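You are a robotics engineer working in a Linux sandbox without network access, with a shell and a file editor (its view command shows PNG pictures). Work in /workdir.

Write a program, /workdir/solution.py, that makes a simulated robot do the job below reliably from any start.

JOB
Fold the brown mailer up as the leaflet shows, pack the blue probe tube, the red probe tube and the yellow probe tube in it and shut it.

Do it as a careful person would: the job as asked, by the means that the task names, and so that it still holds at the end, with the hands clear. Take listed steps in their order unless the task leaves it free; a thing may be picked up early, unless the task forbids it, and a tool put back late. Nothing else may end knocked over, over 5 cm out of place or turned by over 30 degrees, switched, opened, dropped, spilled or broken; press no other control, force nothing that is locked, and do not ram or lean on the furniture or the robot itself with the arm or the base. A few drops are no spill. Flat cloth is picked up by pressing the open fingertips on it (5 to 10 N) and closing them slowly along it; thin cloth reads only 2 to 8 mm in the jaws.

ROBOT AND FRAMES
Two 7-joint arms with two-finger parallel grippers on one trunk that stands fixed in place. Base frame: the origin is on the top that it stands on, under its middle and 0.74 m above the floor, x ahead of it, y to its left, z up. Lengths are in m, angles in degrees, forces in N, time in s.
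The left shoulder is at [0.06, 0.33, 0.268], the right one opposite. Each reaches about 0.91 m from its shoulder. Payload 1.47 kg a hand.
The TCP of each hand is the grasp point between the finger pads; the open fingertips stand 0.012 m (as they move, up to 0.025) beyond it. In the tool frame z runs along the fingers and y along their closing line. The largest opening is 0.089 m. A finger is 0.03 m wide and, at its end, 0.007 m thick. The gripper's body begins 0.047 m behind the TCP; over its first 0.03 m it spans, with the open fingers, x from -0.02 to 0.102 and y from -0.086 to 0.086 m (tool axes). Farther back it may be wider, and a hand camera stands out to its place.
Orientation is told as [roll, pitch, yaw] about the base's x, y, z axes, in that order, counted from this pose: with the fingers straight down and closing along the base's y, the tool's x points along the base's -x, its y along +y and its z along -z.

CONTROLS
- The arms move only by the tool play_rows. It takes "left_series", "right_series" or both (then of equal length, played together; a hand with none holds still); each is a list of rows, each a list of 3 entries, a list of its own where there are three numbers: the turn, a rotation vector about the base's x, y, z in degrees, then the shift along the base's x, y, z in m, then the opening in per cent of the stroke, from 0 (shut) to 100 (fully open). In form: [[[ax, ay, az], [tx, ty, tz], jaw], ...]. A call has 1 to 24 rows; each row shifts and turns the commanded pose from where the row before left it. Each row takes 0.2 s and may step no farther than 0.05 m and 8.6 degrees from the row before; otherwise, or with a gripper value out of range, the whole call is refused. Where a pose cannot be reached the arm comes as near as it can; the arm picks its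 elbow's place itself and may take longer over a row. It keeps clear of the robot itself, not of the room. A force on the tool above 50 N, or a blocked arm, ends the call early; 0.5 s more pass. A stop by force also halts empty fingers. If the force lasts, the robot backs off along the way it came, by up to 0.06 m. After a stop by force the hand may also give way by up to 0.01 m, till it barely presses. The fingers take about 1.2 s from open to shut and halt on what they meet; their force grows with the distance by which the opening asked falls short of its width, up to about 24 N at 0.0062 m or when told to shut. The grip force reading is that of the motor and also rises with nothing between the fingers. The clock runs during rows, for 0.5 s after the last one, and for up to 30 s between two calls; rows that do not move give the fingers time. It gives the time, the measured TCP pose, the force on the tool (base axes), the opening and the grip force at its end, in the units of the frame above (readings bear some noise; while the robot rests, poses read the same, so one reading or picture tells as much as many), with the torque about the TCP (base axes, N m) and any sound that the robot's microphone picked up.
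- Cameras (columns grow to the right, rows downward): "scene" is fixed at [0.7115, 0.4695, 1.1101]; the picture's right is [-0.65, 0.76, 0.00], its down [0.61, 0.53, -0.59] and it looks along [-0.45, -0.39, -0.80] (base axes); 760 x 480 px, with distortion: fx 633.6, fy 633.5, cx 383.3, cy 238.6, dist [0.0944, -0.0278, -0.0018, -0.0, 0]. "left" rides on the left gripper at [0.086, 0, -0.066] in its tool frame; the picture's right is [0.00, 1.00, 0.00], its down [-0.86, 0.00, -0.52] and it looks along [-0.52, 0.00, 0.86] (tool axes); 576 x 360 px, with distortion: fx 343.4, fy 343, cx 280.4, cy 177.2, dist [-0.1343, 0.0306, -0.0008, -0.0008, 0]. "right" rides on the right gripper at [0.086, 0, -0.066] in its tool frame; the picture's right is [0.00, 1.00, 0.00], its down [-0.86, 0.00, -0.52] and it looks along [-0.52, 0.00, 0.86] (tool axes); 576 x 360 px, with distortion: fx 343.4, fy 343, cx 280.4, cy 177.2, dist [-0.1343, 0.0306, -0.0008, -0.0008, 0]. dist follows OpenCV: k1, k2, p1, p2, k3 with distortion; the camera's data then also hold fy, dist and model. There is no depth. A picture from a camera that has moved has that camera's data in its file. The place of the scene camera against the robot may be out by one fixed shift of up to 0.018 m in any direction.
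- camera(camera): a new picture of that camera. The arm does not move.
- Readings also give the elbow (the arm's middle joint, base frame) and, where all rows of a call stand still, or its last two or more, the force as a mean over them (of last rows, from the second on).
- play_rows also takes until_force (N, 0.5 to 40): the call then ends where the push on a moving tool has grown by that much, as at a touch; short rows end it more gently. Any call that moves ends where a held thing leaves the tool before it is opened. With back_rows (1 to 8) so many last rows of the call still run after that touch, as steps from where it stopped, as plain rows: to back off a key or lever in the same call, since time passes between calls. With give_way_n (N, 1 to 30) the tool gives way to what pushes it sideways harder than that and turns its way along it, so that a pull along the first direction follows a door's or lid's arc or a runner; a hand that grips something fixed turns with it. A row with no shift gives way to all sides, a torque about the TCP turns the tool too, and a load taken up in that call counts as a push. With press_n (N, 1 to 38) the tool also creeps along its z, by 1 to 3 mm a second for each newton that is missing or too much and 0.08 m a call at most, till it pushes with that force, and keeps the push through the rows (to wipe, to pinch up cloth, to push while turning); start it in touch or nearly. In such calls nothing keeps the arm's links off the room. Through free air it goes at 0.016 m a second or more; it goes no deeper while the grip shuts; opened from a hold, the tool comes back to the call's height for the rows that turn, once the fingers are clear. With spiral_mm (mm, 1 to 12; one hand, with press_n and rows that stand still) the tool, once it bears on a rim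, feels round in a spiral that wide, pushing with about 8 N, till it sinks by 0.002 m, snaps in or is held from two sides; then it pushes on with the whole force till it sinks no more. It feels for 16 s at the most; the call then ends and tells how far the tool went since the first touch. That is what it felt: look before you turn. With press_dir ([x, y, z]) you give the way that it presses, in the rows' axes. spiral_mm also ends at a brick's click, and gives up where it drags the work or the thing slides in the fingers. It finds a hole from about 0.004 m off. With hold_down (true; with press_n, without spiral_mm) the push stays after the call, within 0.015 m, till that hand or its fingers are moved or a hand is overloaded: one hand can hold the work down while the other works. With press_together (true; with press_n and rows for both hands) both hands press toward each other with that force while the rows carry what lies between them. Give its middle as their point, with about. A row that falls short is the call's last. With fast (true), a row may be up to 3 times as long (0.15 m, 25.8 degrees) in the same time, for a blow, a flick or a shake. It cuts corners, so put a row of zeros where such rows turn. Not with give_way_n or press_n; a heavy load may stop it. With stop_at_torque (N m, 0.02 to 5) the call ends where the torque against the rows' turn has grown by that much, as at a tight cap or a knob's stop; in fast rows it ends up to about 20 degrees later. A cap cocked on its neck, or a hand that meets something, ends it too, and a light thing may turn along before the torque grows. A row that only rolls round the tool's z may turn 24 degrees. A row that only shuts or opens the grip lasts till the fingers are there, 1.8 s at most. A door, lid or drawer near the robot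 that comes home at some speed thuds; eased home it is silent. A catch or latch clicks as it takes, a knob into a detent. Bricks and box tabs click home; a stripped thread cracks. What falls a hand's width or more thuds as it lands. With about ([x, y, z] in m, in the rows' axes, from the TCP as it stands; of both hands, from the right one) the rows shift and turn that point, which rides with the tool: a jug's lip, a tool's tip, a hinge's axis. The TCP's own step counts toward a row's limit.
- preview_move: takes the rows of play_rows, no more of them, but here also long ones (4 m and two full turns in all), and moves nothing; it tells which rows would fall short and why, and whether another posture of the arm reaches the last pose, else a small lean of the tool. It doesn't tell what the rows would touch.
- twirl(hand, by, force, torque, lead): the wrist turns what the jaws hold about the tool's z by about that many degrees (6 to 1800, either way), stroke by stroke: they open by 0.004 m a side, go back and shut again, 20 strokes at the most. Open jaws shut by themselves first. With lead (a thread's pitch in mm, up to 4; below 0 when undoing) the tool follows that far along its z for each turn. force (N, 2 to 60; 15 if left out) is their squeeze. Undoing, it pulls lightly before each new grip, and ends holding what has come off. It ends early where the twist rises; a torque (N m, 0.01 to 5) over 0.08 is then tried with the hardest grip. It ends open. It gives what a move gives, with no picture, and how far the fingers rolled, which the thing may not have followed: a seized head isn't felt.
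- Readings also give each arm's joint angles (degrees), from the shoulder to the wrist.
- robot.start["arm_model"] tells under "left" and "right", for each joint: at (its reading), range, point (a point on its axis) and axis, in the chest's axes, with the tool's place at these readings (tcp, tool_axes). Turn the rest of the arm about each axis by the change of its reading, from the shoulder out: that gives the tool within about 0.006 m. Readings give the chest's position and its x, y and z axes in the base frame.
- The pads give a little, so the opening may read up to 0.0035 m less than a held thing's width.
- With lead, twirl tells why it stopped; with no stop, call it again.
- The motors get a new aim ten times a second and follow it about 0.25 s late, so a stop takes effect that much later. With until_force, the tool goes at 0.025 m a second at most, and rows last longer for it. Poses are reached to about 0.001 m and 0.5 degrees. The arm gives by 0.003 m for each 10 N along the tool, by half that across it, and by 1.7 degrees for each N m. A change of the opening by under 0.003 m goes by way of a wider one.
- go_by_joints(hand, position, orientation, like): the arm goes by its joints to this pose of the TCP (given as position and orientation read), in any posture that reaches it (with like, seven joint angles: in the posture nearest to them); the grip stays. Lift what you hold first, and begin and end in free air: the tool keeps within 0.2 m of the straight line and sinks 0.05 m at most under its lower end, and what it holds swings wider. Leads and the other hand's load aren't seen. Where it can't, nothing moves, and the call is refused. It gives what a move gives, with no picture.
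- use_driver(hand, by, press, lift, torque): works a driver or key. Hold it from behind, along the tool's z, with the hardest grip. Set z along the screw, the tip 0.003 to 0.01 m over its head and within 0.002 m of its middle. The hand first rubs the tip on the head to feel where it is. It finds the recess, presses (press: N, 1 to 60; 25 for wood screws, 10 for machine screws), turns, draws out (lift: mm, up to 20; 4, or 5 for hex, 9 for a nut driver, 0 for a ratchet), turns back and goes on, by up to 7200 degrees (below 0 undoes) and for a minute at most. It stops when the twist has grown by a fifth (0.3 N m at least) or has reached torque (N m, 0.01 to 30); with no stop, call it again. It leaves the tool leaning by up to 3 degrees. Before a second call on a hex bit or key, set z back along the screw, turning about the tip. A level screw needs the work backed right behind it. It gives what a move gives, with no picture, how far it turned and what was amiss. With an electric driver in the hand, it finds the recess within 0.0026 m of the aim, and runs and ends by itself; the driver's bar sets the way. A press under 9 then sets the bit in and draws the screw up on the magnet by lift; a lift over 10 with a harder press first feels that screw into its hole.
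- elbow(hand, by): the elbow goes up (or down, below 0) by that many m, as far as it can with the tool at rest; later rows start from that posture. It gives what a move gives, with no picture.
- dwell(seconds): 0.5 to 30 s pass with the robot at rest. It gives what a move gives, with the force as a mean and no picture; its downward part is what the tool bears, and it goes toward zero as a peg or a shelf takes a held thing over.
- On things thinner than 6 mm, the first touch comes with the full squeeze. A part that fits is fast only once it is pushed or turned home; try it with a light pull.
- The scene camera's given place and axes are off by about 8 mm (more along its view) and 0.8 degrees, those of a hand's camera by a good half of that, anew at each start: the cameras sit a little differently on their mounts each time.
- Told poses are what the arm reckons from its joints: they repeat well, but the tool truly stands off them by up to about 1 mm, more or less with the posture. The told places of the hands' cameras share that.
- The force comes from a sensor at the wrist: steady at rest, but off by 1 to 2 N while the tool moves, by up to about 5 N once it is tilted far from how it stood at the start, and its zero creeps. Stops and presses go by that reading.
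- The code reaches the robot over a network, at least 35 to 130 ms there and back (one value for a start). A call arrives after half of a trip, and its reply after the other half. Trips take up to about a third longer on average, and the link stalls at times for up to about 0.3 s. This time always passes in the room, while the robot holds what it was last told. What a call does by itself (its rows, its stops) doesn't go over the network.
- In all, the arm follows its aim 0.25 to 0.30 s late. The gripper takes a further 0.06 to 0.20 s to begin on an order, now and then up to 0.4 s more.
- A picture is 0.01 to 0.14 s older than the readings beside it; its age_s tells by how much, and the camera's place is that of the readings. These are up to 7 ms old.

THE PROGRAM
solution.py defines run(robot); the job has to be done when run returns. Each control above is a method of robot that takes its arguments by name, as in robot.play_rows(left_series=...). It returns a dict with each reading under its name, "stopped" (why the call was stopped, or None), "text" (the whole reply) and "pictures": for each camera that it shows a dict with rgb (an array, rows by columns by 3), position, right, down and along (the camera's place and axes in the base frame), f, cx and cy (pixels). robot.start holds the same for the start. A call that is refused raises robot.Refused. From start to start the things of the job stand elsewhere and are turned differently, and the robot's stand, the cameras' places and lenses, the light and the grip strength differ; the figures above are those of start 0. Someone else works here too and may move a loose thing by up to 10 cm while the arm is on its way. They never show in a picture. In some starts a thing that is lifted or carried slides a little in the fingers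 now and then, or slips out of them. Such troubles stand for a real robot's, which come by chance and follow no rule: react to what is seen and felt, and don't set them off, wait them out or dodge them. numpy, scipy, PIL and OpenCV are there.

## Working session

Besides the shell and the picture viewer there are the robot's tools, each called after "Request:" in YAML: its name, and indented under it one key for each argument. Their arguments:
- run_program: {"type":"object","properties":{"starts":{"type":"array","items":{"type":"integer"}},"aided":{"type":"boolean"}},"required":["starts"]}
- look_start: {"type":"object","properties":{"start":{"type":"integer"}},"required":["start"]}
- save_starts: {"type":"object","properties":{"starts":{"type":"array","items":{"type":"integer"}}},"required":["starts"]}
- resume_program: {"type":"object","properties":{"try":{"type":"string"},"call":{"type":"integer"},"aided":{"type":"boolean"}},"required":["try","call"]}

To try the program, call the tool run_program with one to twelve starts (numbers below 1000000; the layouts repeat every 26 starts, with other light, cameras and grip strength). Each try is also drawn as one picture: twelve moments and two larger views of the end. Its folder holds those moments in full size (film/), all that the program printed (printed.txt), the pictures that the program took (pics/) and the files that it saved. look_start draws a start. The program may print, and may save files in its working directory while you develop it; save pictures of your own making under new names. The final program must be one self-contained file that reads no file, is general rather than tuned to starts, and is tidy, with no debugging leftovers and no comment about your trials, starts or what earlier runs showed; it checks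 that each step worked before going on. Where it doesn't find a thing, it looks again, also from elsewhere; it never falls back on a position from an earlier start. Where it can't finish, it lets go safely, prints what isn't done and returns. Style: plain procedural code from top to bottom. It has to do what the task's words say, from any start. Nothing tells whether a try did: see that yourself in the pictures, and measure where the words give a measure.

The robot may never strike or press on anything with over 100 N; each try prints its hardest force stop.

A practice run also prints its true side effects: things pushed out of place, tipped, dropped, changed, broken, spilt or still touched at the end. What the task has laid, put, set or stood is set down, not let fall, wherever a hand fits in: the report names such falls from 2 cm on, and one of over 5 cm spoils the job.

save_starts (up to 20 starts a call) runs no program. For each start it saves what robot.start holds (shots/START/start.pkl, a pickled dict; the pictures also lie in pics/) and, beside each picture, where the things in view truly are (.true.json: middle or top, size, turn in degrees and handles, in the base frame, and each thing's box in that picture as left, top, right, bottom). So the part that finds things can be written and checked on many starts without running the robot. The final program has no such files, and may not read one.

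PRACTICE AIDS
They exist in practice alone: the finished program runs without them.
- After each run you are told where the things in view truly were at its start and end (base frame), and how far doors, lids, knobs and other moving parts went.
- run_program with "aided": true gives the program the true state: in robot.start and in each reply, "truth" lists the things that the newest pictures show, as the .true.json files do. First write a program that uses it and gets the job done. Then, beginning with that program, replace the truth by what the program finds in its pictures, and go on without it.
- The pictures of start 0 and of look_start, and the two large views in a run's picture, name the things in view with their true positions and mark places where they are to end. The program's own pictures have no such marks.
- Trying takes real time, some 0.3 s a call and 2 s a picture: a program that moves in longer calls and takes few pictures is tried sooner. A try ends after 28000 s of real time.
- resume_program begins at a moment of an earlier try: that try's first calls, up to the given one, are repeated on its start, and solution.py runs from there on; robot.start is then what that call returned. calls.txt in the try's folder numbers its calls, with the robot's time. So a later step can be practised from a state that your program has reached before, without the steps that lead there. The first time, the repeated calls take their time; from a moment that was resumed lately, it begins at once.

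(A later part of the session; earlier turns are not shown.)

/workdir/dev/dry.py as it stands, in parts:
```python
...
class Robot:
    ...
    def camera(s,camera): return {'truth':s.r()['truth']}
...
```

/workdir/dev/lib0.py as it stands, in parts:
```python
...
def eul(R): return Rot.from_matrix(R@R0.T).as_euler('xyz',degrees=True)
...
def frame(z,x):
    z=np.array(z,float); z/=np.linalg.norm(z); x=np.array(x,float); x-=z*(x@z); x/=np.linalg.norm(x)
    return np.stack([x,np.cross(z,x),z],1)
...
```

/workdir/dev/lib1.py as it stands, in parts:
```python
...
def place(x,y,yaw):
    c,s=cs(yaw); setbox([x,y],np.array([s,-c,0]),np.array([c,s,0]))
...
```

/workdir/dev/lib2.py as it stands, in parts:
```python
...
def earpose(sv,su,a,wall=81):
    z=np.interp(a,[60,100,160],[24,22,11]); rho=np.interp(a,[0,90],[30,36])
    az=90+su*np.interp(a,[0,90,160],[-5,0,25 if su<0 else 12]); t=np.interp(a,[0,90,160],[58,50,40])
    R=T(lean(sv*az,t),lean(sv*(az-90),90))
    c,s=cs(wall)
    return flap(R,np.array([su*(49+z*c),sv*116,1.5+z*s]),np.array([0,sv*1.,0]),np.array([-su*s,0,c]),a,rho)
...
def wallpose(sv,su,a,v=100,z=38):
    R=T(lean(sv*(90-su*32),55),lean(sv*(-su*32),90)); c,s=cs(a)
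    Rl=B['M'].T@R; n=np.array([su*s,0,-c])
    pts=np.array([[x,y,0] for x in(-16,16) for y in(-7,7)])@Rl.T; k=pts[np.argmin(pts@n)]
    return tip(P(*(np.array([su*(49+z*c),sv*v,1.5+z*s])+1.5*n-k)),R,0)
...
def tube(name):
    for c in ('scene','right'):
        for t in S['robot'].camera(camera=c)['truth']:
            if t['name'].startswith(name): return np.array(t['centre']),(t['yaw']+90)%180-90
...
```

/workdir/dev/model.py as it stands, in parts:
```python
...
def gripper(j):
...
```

View /workdir/v/a.jpg

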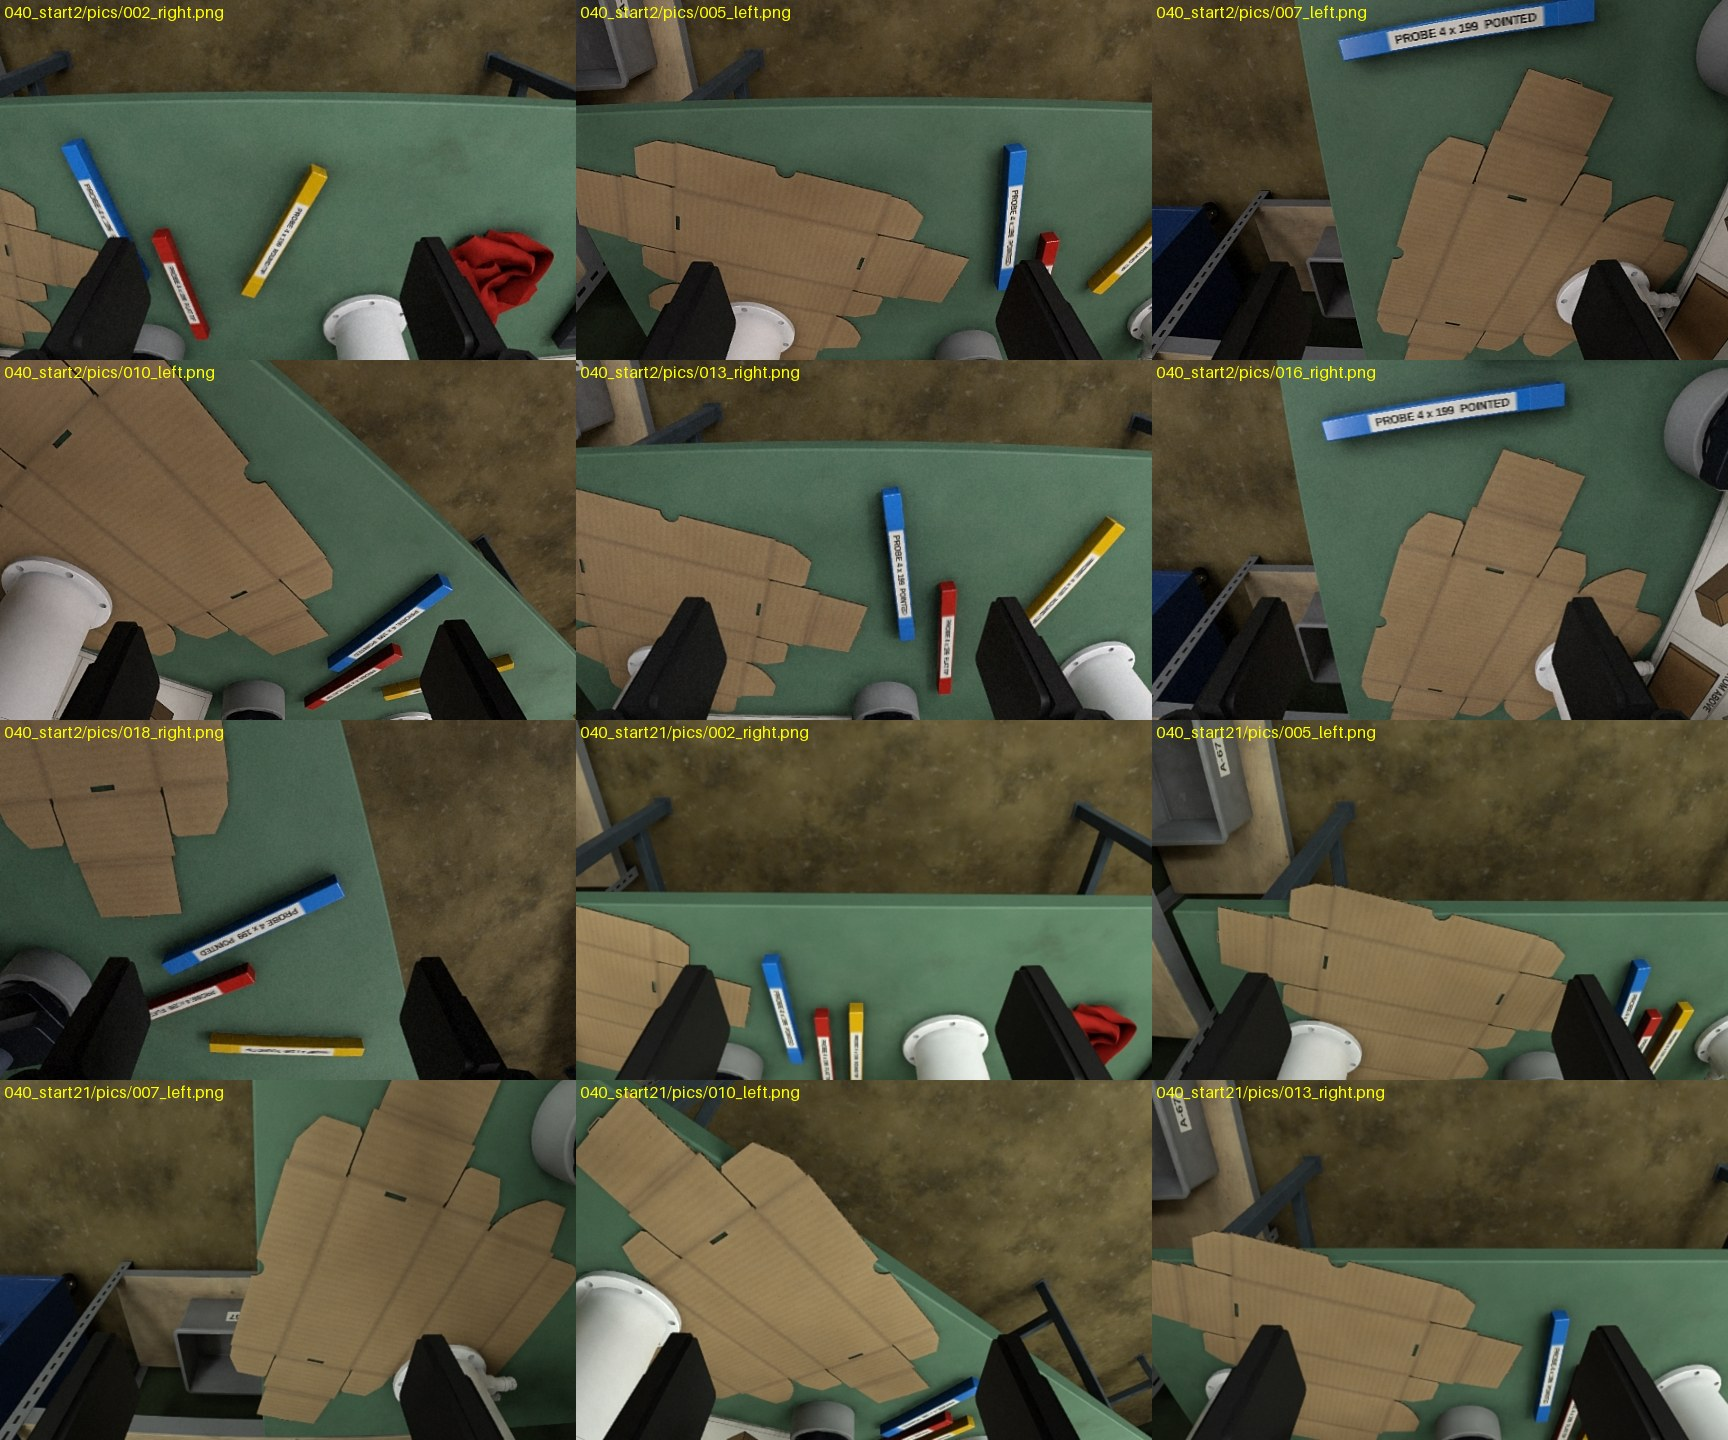

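```bash
mkdir -p /workdir/src; cd /workdir/src; cat > a_motion.py <<'E'
"""Fold the brown mailer up, pack the three probe tubes in it and shut it.

The right hand turns the mailer on the bench, holds it down and packs the tubes; the left hand
looks and folds. Lengths are in mm and angles in degrees. A hand's pose is (TCP, tool axes,
opening). The mailer's own axes are u (toward its front wall), v (along its length) and z (up).
"""
import re

import cv2
import numpy as np
from scipy.spatial.transform import Rotation

UP = np.array([0.0, 0.0, 1.0])
FINGERS_DOWN = np.diag([-1.0, 1.0, -1.0])
STROKE = 88.8
CAMERA_IN_TOOL = np.array([86.0, 0.0, -66.0])
ARM_BASE = {"left": np.array([60.0, 330.0]), "right": np.array([60.0, -330.0])}
# Where each hand waits, and the elbow-up posture that it takes there.
REST = {"left": ((540, 300, 350), (4, 10, 0, 95, 0, 105, 4)),
        "right": ((420, -220, 250), (17, -15, 0, 115, 0, 80, -17))}
# The middle of the range of directions into which each wrist can turn its camera.
WRIST_MIDDLE = {"left": -30.0, "right": 70.0}

state = {}  # the robot, its last reply, and what has been seen of the bench, mailer and tubes


class Trouble(Exception):
    """A step did not go as planned."""


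# ---------------------------------------------------------------- geometry

def cs(angle):
    return np.cos(np.radians(angle)), np.sin(np.radians(angle))


def wrap(angle, period=360.0):
    return (angle + period / 2) % period - period / 2


def unit(vector):
    return np.asarray(vector, float) / np.linalg.norm(vector)


def spin(axis, angle):
    return Rotation.from_rotvec(unit(axis) * angle, degrees=True).as_matrix()


def lean(azimuth, tilt):
    """The direction that leans from upright by tilt toward azimuth."""
    (ca, sa), (ct, st) = cs(azimuth), cs(tilt)
    return np.array([ca * st, sa * st, ct])


def tool_axes(back, camera):
    """Tool axes with the wrist toward back and the hand's camera toward camera."""
    z = -unit(back)
    x = unit(camera - z * np.dot(camera, z))
    return np.stack([x, np.cross(z, x), z], 1)


def fingertips(point, axes, opening=0.0, x=0.0):
    """The pose that puts the fingers' ends (x along their width) at point."""
    beyond = np.sqrt(55.0 ** 2 - (opening / 2 - 9) ** 2) - 30
    return point - axes @ (x, 0, beyond), axes, opening


def moved(pose, shift=(0, 0, 0), back=0.0, opening=None):
    """A pose shifted, drawn back along its fingers, or with another opening."""
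    return pose[0] + shift - pose[1][:, 2] * back, pose[1], pose[2] if opening is None else opening


def box_frame(place=None):
    x, y, yaw = state["place"] if place is None else place
    c, s = cs(yaw)
    return np.array([x, y, 0.0]), np.array([[s, c, 0], [-c, s, 0], [0, 0, 1.0]])


def at(u, v, z):
    origin, axes = box_frame()
    return origin + axes @ (u, v, z)


def along_box(u, v, z):
    return box_frame()[1] @ (u, v, z)


def tool(back, camera):
    """tool_axes, for directions given in the mailer's axes."""
    return tool_axes(along_box(*back), along_box(*camera))


# ---------------------------------------------------------------- moving the arms

def pose_of(hand):
    reply = state["reply"]
    turn = Rotation.from_euler("xyz", reply[hand + "_orientation"], degrees=True).as_matrix()
    return np.array(reply[hand + "_position"]) * 1000, turn @ FINGERS_DOWN, state[hand + " opening"]


def opening_of(hand):
    return state["reply"][hand + "_opening"] * 1000


def call(control, **arguments):
    robot = state["robot"]
    try:
        reply = getattr(robot, control)(**arguments)
    except robot.Refused as refusal:
        raise Trouble(f"{control} was refused: {refusal}")
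    state["reply"] = reply
    state["clicks"] += "click" in reply["text"]
    return reply


def in_steps(start, way, step, turn):
    """The poses of way, with as many between them as keep each row short."""
    poses = []
    for goal in way:
        twist = Rotation.from_matrix(goal[1] @ start[1].T).as_rotvec()
        count = max(np.linalg.norm(goal[0] - start[0]) / step, np.degrees(np.linalg.norm(twist)) / turn, 1)
        for k in np.linspace(0, 1, int(np.ceil(count)) + 1)[1:]:
            poses.append((start[0] + k * (goal[0] - start[0]),
                          Rotation.from_rotvec(k * twist).as_matrix() @ start[1], goal[2]))
        start = goal
    return poses


def move(hand, way, step=30.0, turn=8.0, **options):
    """Lead a hand through the poses of way. Returns True if until_force ended it at a touch."""
    while way:
        start = pose_of(hand)
        poses = in_steps(start, way, step, turn)
        batch, way = poses[:24], poses[24:]
        rows = [[Rotation.from_matrix(b[1] @ a[1].T).as_rotvec(degrees=True).tolist(),
                 ((b[0] - a[0]) / 1000).tolist(), float(np.clip(100 * b[2] / STROKE, 0, 100))]
                for a, b in zip([start] + batch, batch)]
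        reply = call("play_rows", **{hand + "_series": rows}, **options)
        text = reply["text"]
        stop = re.search(r"stopped in row (\d+)[^\n]*", text)
        row = min(int(stop.group(1)), len(batch)) if stop else len(batch)
        state[hand + " opening"] = batch[row - 1][2]
        if stop and "held thing left" in stop.group(0):
            way = batch[row - 1:] + way
        elif stop and "as much as was asked" in stop.group(0):
            return True
        elif reply["stopped"] or "out of reach" in text:
            raise Trouble(f"the {hand} hand " + (stop.group(0) if stop else "could not reach its goal"))
    return False


def set_opening(hand, opening):
    move(hand, [moved(pose_of(hand), opening=opening)])


def wait(seconds):
    call("dwell", seconds=seconds)


def lift(hand, height):
    pose = pose_of(hand)
    if pose[0][2] < height - 1:
        move(hand, [moved(pose, UP * (height - pose[0][2]))])


def camera_azimuth(hand, axes):
    middle = WRIST_MIDDLE[hand]
    return middle + wrap(np.degrees(np.arctan2(axes[1, 0], axes[0, 0])) - middle)


def travel(hand, goal, height):
    """Go up to height, across with the wrist turning the way that it can, and down to goal."""
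    start = pose_of(hand)
    a, b = (moved(p, UP * max(0, height - p[0][2]), opening=goal[2]) for p in (start, goal))
    first, last = camera_azimuth(hand, a[1]), camera_azimuth(hand, b[1])
    way = [moved(a, opening=start[2]), b]
    if abs(last - first) > 100:
        halfway = tool_axes(-a[1][:, 2] - b[1][:, 2], lean((first + last) / 2, 90))
        way.insert(1, ((a[0] + b[0]) / 2, halfway, goal[2]))
        move(hand, way, step=40)
        raise_elbow(hand)
        way = []
    move(hand, way + [goal], step=40)


def raise_elbow(hand):
    call("elbow", hand=hand, by=0.3)


def go_to_rest(hand, height=None):
    """Bring a hand to where it waits; there the arm takes its usual posture again."""
    position, posture = REST[hand]
    goal = (np.array(position, float), tool_axes(UP, lean(0, 90)), state[hand + " opening"])
    if np.linalg.norm(pose_of(hand)[0] - goal[0]) < 3:
        return
    if height is not None:
        travel(hand, goal, height)
    call("go_by_joints", hand=hand, position=(goal[0] / 1000).tolist(), orientation=[0, 0, 180], like=list(posture))


def press(hand, force, rows=5, stay=False):
    """Push straight down with force; with stay, keep pushing until the hand is moved again."""
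    still = [[[0, 0, 0], [0, 0, 0], 100 * state[hand + " opening"] / STROKE]] * rows
    call("play_rows", **{hand + "_series": still}, press_n=force, press_dir=[0, 0, -1], hold_down=stay)


def touch_down(hand, pose, slack=4.0):
    """Come down to pose from above until the fingers touch, and check the height of the touch."""
    if move(hand, [moved(pose, UP * 6)], step=5, until_force=4):
        raise Trouble(f"the {hand} hand met something on its way down")
    touched = move(hand, [moved(pose, UP * -8)], step=4, until_force=2)
    if not touched or abs(pose_of(hand)[0][2] - pose[0][2]) > slack:
        raise Trouble(f"the {hand} hand did not touch down at the expected height")

E
cat > b_model.py <<'E'

# ---------------------------------------------------------------- the mailer's shape

def panel_table():
    """For each panel: the panel that it hangs on, its hinge (point, axis) and its flat outline."""
    notch = [(107.5 - 10 * np.cos(a), 10 * np.sin(a)) for a in np.linspace(-np.pi / 2, np.pi / 2, 7)]
    table = {
        "floor": (None, None, None, [(-49, -119), (49, -119), (49, 119), (-49, 119)]),
        "front": ("floor", (49, 0), (0, -1), [(49, -116), (107.5, -116), *notch, (107.5, 116), (49, 116)]),
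        "back": ("floor", (-49, 0), (0, 1), [(-49, -116), (-108, -116), (-108, 116), (-49, 116)]),
        "lid": ("back", (-108, 0), (0, 1), [(-108, -108.5), (-203, -108.5), (-203, 108.5), (-108, 108.5)]),
        "tuck": ("lid", (-203, 0), (0, 1), [(-203, -104.5), (-236, -104.5), (-250, -98.5), (-256, -84.5),
                                            (-256, 84.5), (-250, 98.5), (-236, 104.5), (-203, 104.5)]),
    }
    ear = [(52, 116), (105, 116), (105, 138), (90, 161.5), (52, 161.5)]
    for side in (1, -1):
        for name, parent, hinge, outline in (
                ("front ear", "front", 116, ear),
                ("back ear", "back", 116, [(-u, v) for u, v in ear]),
                ("outer wall", "floor", 119, [(-51, 119), (51, 119), (51, 178), (-51, 178)]),
                ("wall top", ("outer wall", side), 178, [(-47, 178), (47, 178), (47, 185), (-47, 185)]),
                ("inner wall", ("wall top", side), 185, [(-47, 185), (47, 185), (44, 243.5), (9, 243.5), (9, 246),
                                                         (-9, 246), (-9, 243.5), (-44, 243.5)]),
                ("wing", "lid", 108.5, [(-110, 108.5), (-114, 120), (-124, 134), (-138, 148), (-153, 159.5),
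                                        (-180, 159.5), (-197, 108.5)])):
            table[name, side] = (parent, (0, side * hinge), (side, 0), [(u, side * v) for u, v in outline])
    return table


PANELS = panel_table()
CARD = 3.0
TUBE_LENGTH, TUBE_WIDTH = 204.0, 18.0


def panel_frames(folds):
    """Turn and shift that take each flat panel to its place in the mailer's axes."""
    frames = {"floor": (np.eye(3), np.zeros(3))}
    for name, (parent, point, axis, _) in PANELS.items():
        if parent:
            turn, shift = frames[parent]
            fold, hinge = spin((*axis, 0), folds[name]), np.array([*point, CARD / 2])
            frames[name] = (turn @ fold, shift + turn @ (hinge - fold @ hinge))
    return frames


def rim_samples(outline, spacing):
    """Points along a flat outline, and the outward direction at each."""
    corners = np.array(outline, float)
    following = np.roll(corners, -1, 0)
    sense = np.sign(np.sum(corners[:, 0] * following[:, 1] - corners[:, 1] * following[:, 0]))
    points, outward = [], []
    for a, b in zip(corners, following):
        count = max(1, round(np.linalg.norm(b - a) / spacing))
        for k in (np.arange(count) + 0.5) / count:
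            points.append([*(a + k * (b - a)), CARD / 2])
            outward.append(sense * unit([b[1] - a[1], a[0] - b[0], 0]))
    return np.array(points), np.array(outward)


def rim_points(folds, spacing=15.0):
    frames = panel_frames(folds)
    return np.concatenate([rim_samples(PANELS[name][3], spacing)[0] @ turn.T + shift
                           for name, (turn, shift) in frames.items()])


# ---------------------------------------------------------------- room to turn the mailer

def distance_to_tube(points, tube):
    axis = np.array(cs(tube[2]))
    offset = points[..., :2] - tube[:2]
    along = np.clip(offset @ axis, -TUBE_LENGTH / 2, TUBE_LENGTH / 2)
    return np.linalg.norm(offset - along[..., None] * axis, axis=-1) - TUBE_WIDTH / 2


def clearance(points, places):
    """The least gap that the mailer leaves at these places to the tubes, the robot and the shelf."""
    world = np.concatenate([points @ axes.T + origin for origin, axes in map(box_frame, places)])
    low, high = world[world[:, 2] < TUBE_WIDTH + 6], world[world[:, 2] > 8]
    gaps = [distance_to_tube(low, tube).min() for tube in state["tubes"].values()]
    for centre, radius in ((ARM_BASE["left"], 62), ((0, 0), 52), ((50, 0), 32)):
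        gaps.append(np.linalg.norm(high[:, :2] - centre, axis=1).min() - radius)
    gaps.append(state["bench left"] + 70 - world[:, 1].max())
    return min(gaps)


def best_spot(wish, gap_at, overhang=65):
    """The spot on the bench nearest to wish for which gap_at gives enough room."""
    edge = state["bench front"]
    spots = [(x, y) for x in np.arange(edge - overhang, edge - 156, -10.0) for y in np.arange(105, 300, 10.0)]
    spots.sort(key=lambda spot: np.hypot(*np.subtract(spot, wish)))
    best, best_cost = None, np.inf
    for spot in spots:
        cost = np.hypot(*np.subtract(spot, wish))
        if cost < best_cost:
            cost += 20 * max(0, 12 - gap_at(spot))
        if cost < best_cost:
            best, best_cost = spot, cost
    return best


def plan_turn(goal):
    """Places that lead the mailer to goal: slide to where there is room, turn, slide on."""
    start, points = np.array(state["place"]), rim_points(state["folds"])

    def path(spot):
        corners = [start, (*spot, start[2]), (*spot, goal[2]), goal]
        places = []
        for a, b in zip(corners, corners[1:]):
            count = int(max(np.hypot(*np.subtract(b, a)[:2]) / 20, abs(b[2] - a[2]) / 7.5)) + 1
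            places += list(np.linspace(a, b, count + 1)[1:])
        return places

    direct = list(np.linspace(start, goal, int(abs(goal[2] - start[2]) / 7.5) + 6)[1:])
    if clearance(points, direct) > 12:
        return direct
    return path(best_spot((start[:2] + goal[:2]) / 2, lambda spot: clearance(points, path(spot)), overhang=35))

E
cd ../dev; python3 - <<'E'
exec(open('model.py').read())
for h,p in (('left',[.54,.3,.35]),('right',[.42,-.22,.25])):
    print(posture(h,np.array(p),frame(-Z,[1,0,0])), eul(frame(-Z,[1,0,0])))
place(0,0,90)
for su in(1,-1):
    print([round(min(((Q@R.T+p*1000)[:,2]).min() for Q in gripper(0).values())) for p,R,j in [earpose(1,su,a) for a in (-15,0,45,90,130,160)]])
print([round(min(((Q@R.T+p*1000)[:,2]).min() for Q in gripper(0).values())) for p,R,j in [wallpose(1,1,a) for a in (50,75,93)]])
E
grep -h "stopped in" ../runs/*/printed.txt | cut -c1-50,150-420 | sort -u | head -8; grep -o '"name": "[^"]*"' -h ../shots/*/pics/*.true.json | sort | uniq -c
```

```text
(array([ 3.57632459e+00,  6.21784170e-01,  9.85295965e-06,  9.61826614e+01,
       -1.07691384e-07,  8.31955130e+01,  3.57633446e+00]), np.float64(2.8723157246526736e-07)) [  0.   0. 180.]
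(array([ 1.69541547e+01, -1.87524966e+01,  3.29140652e-02,  1.32263585e+02,
        1.15402243e-02,  6.64900519e+01,  1.69807168e+01]), np.float64(5.307670676388006e-06)) [  0.   0. 180.]
[7, 9, 19, 24, 19, 12]
[7, 9, 19, 24, 18, 12]
[15, 23, 24]
['time_s: 139.8', 'left_position: [0.4018, 0.1548,pening: 0.0', 'left_joint angles: [-21.5, 44.1, 61.1, 113.5, -39.8, 84.8, 18.3]', 'left_elbow: [0.2831, 0.3689, 0.4608]', 'right_position: [0.2156, 0.1492, 0.028]', 'right_orientation: [0.8, 0.2, 0.4]', 'right_contact_force: [0.2, -1.3, 3.0]', 'right_opening: 0.0', 'righ
['time_s: 231.1', 'left_position: [0.4316, 0.0705,_opening: 0.0', 'left_joint angles: [24.8, 47.5, -0.4, 66.4, 19.0, 120.3, 110.5]', 'left_elbow: [0.288, 0.225, 0.4271]', 'right_position: [0.1635, 0.1748, 0.0276]', 'right_orientation: [0.0, 0.3, -90.0]', 'right_contact_force: [-1.8, -0.8, 2.1]', 'right_opening: 0.0', 'r
['time_s: 427.9', 'left_position: [0.5198, 0.3, 0.ng: 0.0', 'left_joint angles: [4.2, -2.5, -0.5, 116.2, 0.0, 66.2, -85.0]', 'left_elbow: [0.0988, 0.3279, 0.5628]', 'right_position: [0.254, 0.1394, 0.067]', 'right_orientation: [0.5, 0.1, -178.3]', 'right_contact_force: [-1.1, -2.4, 4.1]', 'right_opening: 0.018', 'right_
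['time_s: 490.9', 'left_position: [0.2979, 0.0705,pening: 0.0312', 'left_joint angles: [25.6, -3.1, 12.0, 130.5, 16.8, 72.9, 120.8]', 'left_elbow: [0.087, 0.305, 0.5629]', 'right_position: [0.2903, -0.0933, 0.0785]', 'right_orientation: [-0.8, -16.0, 90.6]', 'right_contact_force: [-0.7, -1.9, 2.2]', 'right_opening: 0.06
[138.0]  l:[0.2908, 0.1936, 0.0425] [-0.1, 29.8, 3: the force on the tool passed its limit at 50 N (the readings are from after the']
[139.8]  l:[0.4018, 0.1548, 0.05] F[7.8, -4.7, -3.s are from ']
[14.4]  r:[0.2504, 0.0318, 0.0316] [0.1, -29.9, 89topped in row 5 (right hand): the force on the tool changed by as much as was asked; the commanded pose now lies on the row's line, as far along as the tool got"]
[16.0]  r:[0.2426, 0.1178, 0.0247] [39.8, -0.1, 0.h as was asked; the commanded pose now l']
     78 "name": "blue probe tube"
     69 "name": "brown mailer back wall"
     78 "name": "brown mailer front wall"
     69 "name": "brown mailer inside"
     45 "name": "brown mailer left back ear"
     78 "name": "brown mailer left front ear"
     69 "name": "brown mailer left inner wall"
      3 "name": "brown mailer left lid wing"
     72 "name": "brown mailer left outer wall"
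     72 "name": "brown mailer left wall top"
      9 "name": "brown mailer lid"
     39 "name": "brown mailer right back ear"
     72 "name": "brown mailer right front ear"
     60 "name": "brown mailer right inner wall"
      3 "name": "brown mailer right lid wing"
     78 "name": "brown mailer right outer wall"
     63 "name": "brown mailer right wall top"
     78 "name": "brown mailer"
     78 "name": "red probe tube"
     78 "name": "yellow probe tube"
```

```bash
cd /workdir; ls -la src; wc -l src/*; grep -h -o "brown mailer [a-z ]*" runs/*/pics/*.json runs/*/printed.txt 2>/dev/null | sort | uniq -c | head; tail -12 runs/039_start5/printed.txt | cut -c1-220
```

```text
total 24
drwxr-xr-x 2 agent agent 4096 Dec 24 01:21 .
drwxr-xr-x 9 agent agent 4096 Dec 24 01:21 ..
-rw-r--r-- 1 agent agent 7959 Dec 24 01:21 a_motion.py
-rw-r--r-- 1 agent agent 5731 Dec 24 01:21 b_model.py
  214 src/a_motion.py
  117 src/b_model.py
  331 total
      1 brown mailer back wall
      1 brown mailer front wall
      1 brown mailer inside
      1 brown mailer left back ear
      1 brown mailer left outer wall
      1 brown mailer lid
      1 brown mailer right back ear
      1 brown mailer right front ear
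      1 brown mailer right inner wall
      1 brown mailer right lid wing
  494  F [1, -2, 6] [-4, -3, 26] o 0.0307 0.066
  495 lid=57, rfe=89 F [2, -2, 4] [-4, -2, 25] o 0.0304 0.066
  497 M [0.287, 0.045, 0.002] 90.0, fw=86, lbe=91, lid=64, tf=102 F [5, 0, 6] [-4, -2, 25] o 0.0331 0.066
  498 fw=84, lfe=91, lid=68 F [2, 0, 5] [-4, -2, 25] o 0.0379 0.066
  500 lid=74, tf=99 F [-3, 0, 4] [-4, -3, 25] o 0.0604 0.066
  501 lid=81, tf=96 F [-3, 0, 3] [-4, -3, 25] o 0.0604 0.066
  503 lid=88, rlw=89, tf=91 F [-2, 0, 3] [-4, -3, 24] o 0.06 0.066
  505 lid=92, tf=88 F [-6, 3, 14] [-4, -3, 24] o 0.0616 0.066
  505 M [0.288, 0.045, 0.002] 90.0 F [-6, 3, 14] [-4, -3, 24] o 0.0616 0.066
  512  F [0, 0, 0] [-3, -2, 25] o 0.0595 0.066
  513 rwt=94 F [-1, 0, 0] [-3, -3, 25] o 0.0595 0.066
  513  F [-1, 0, 0] [-3, -3, 25] o 0.0595 0.066
```

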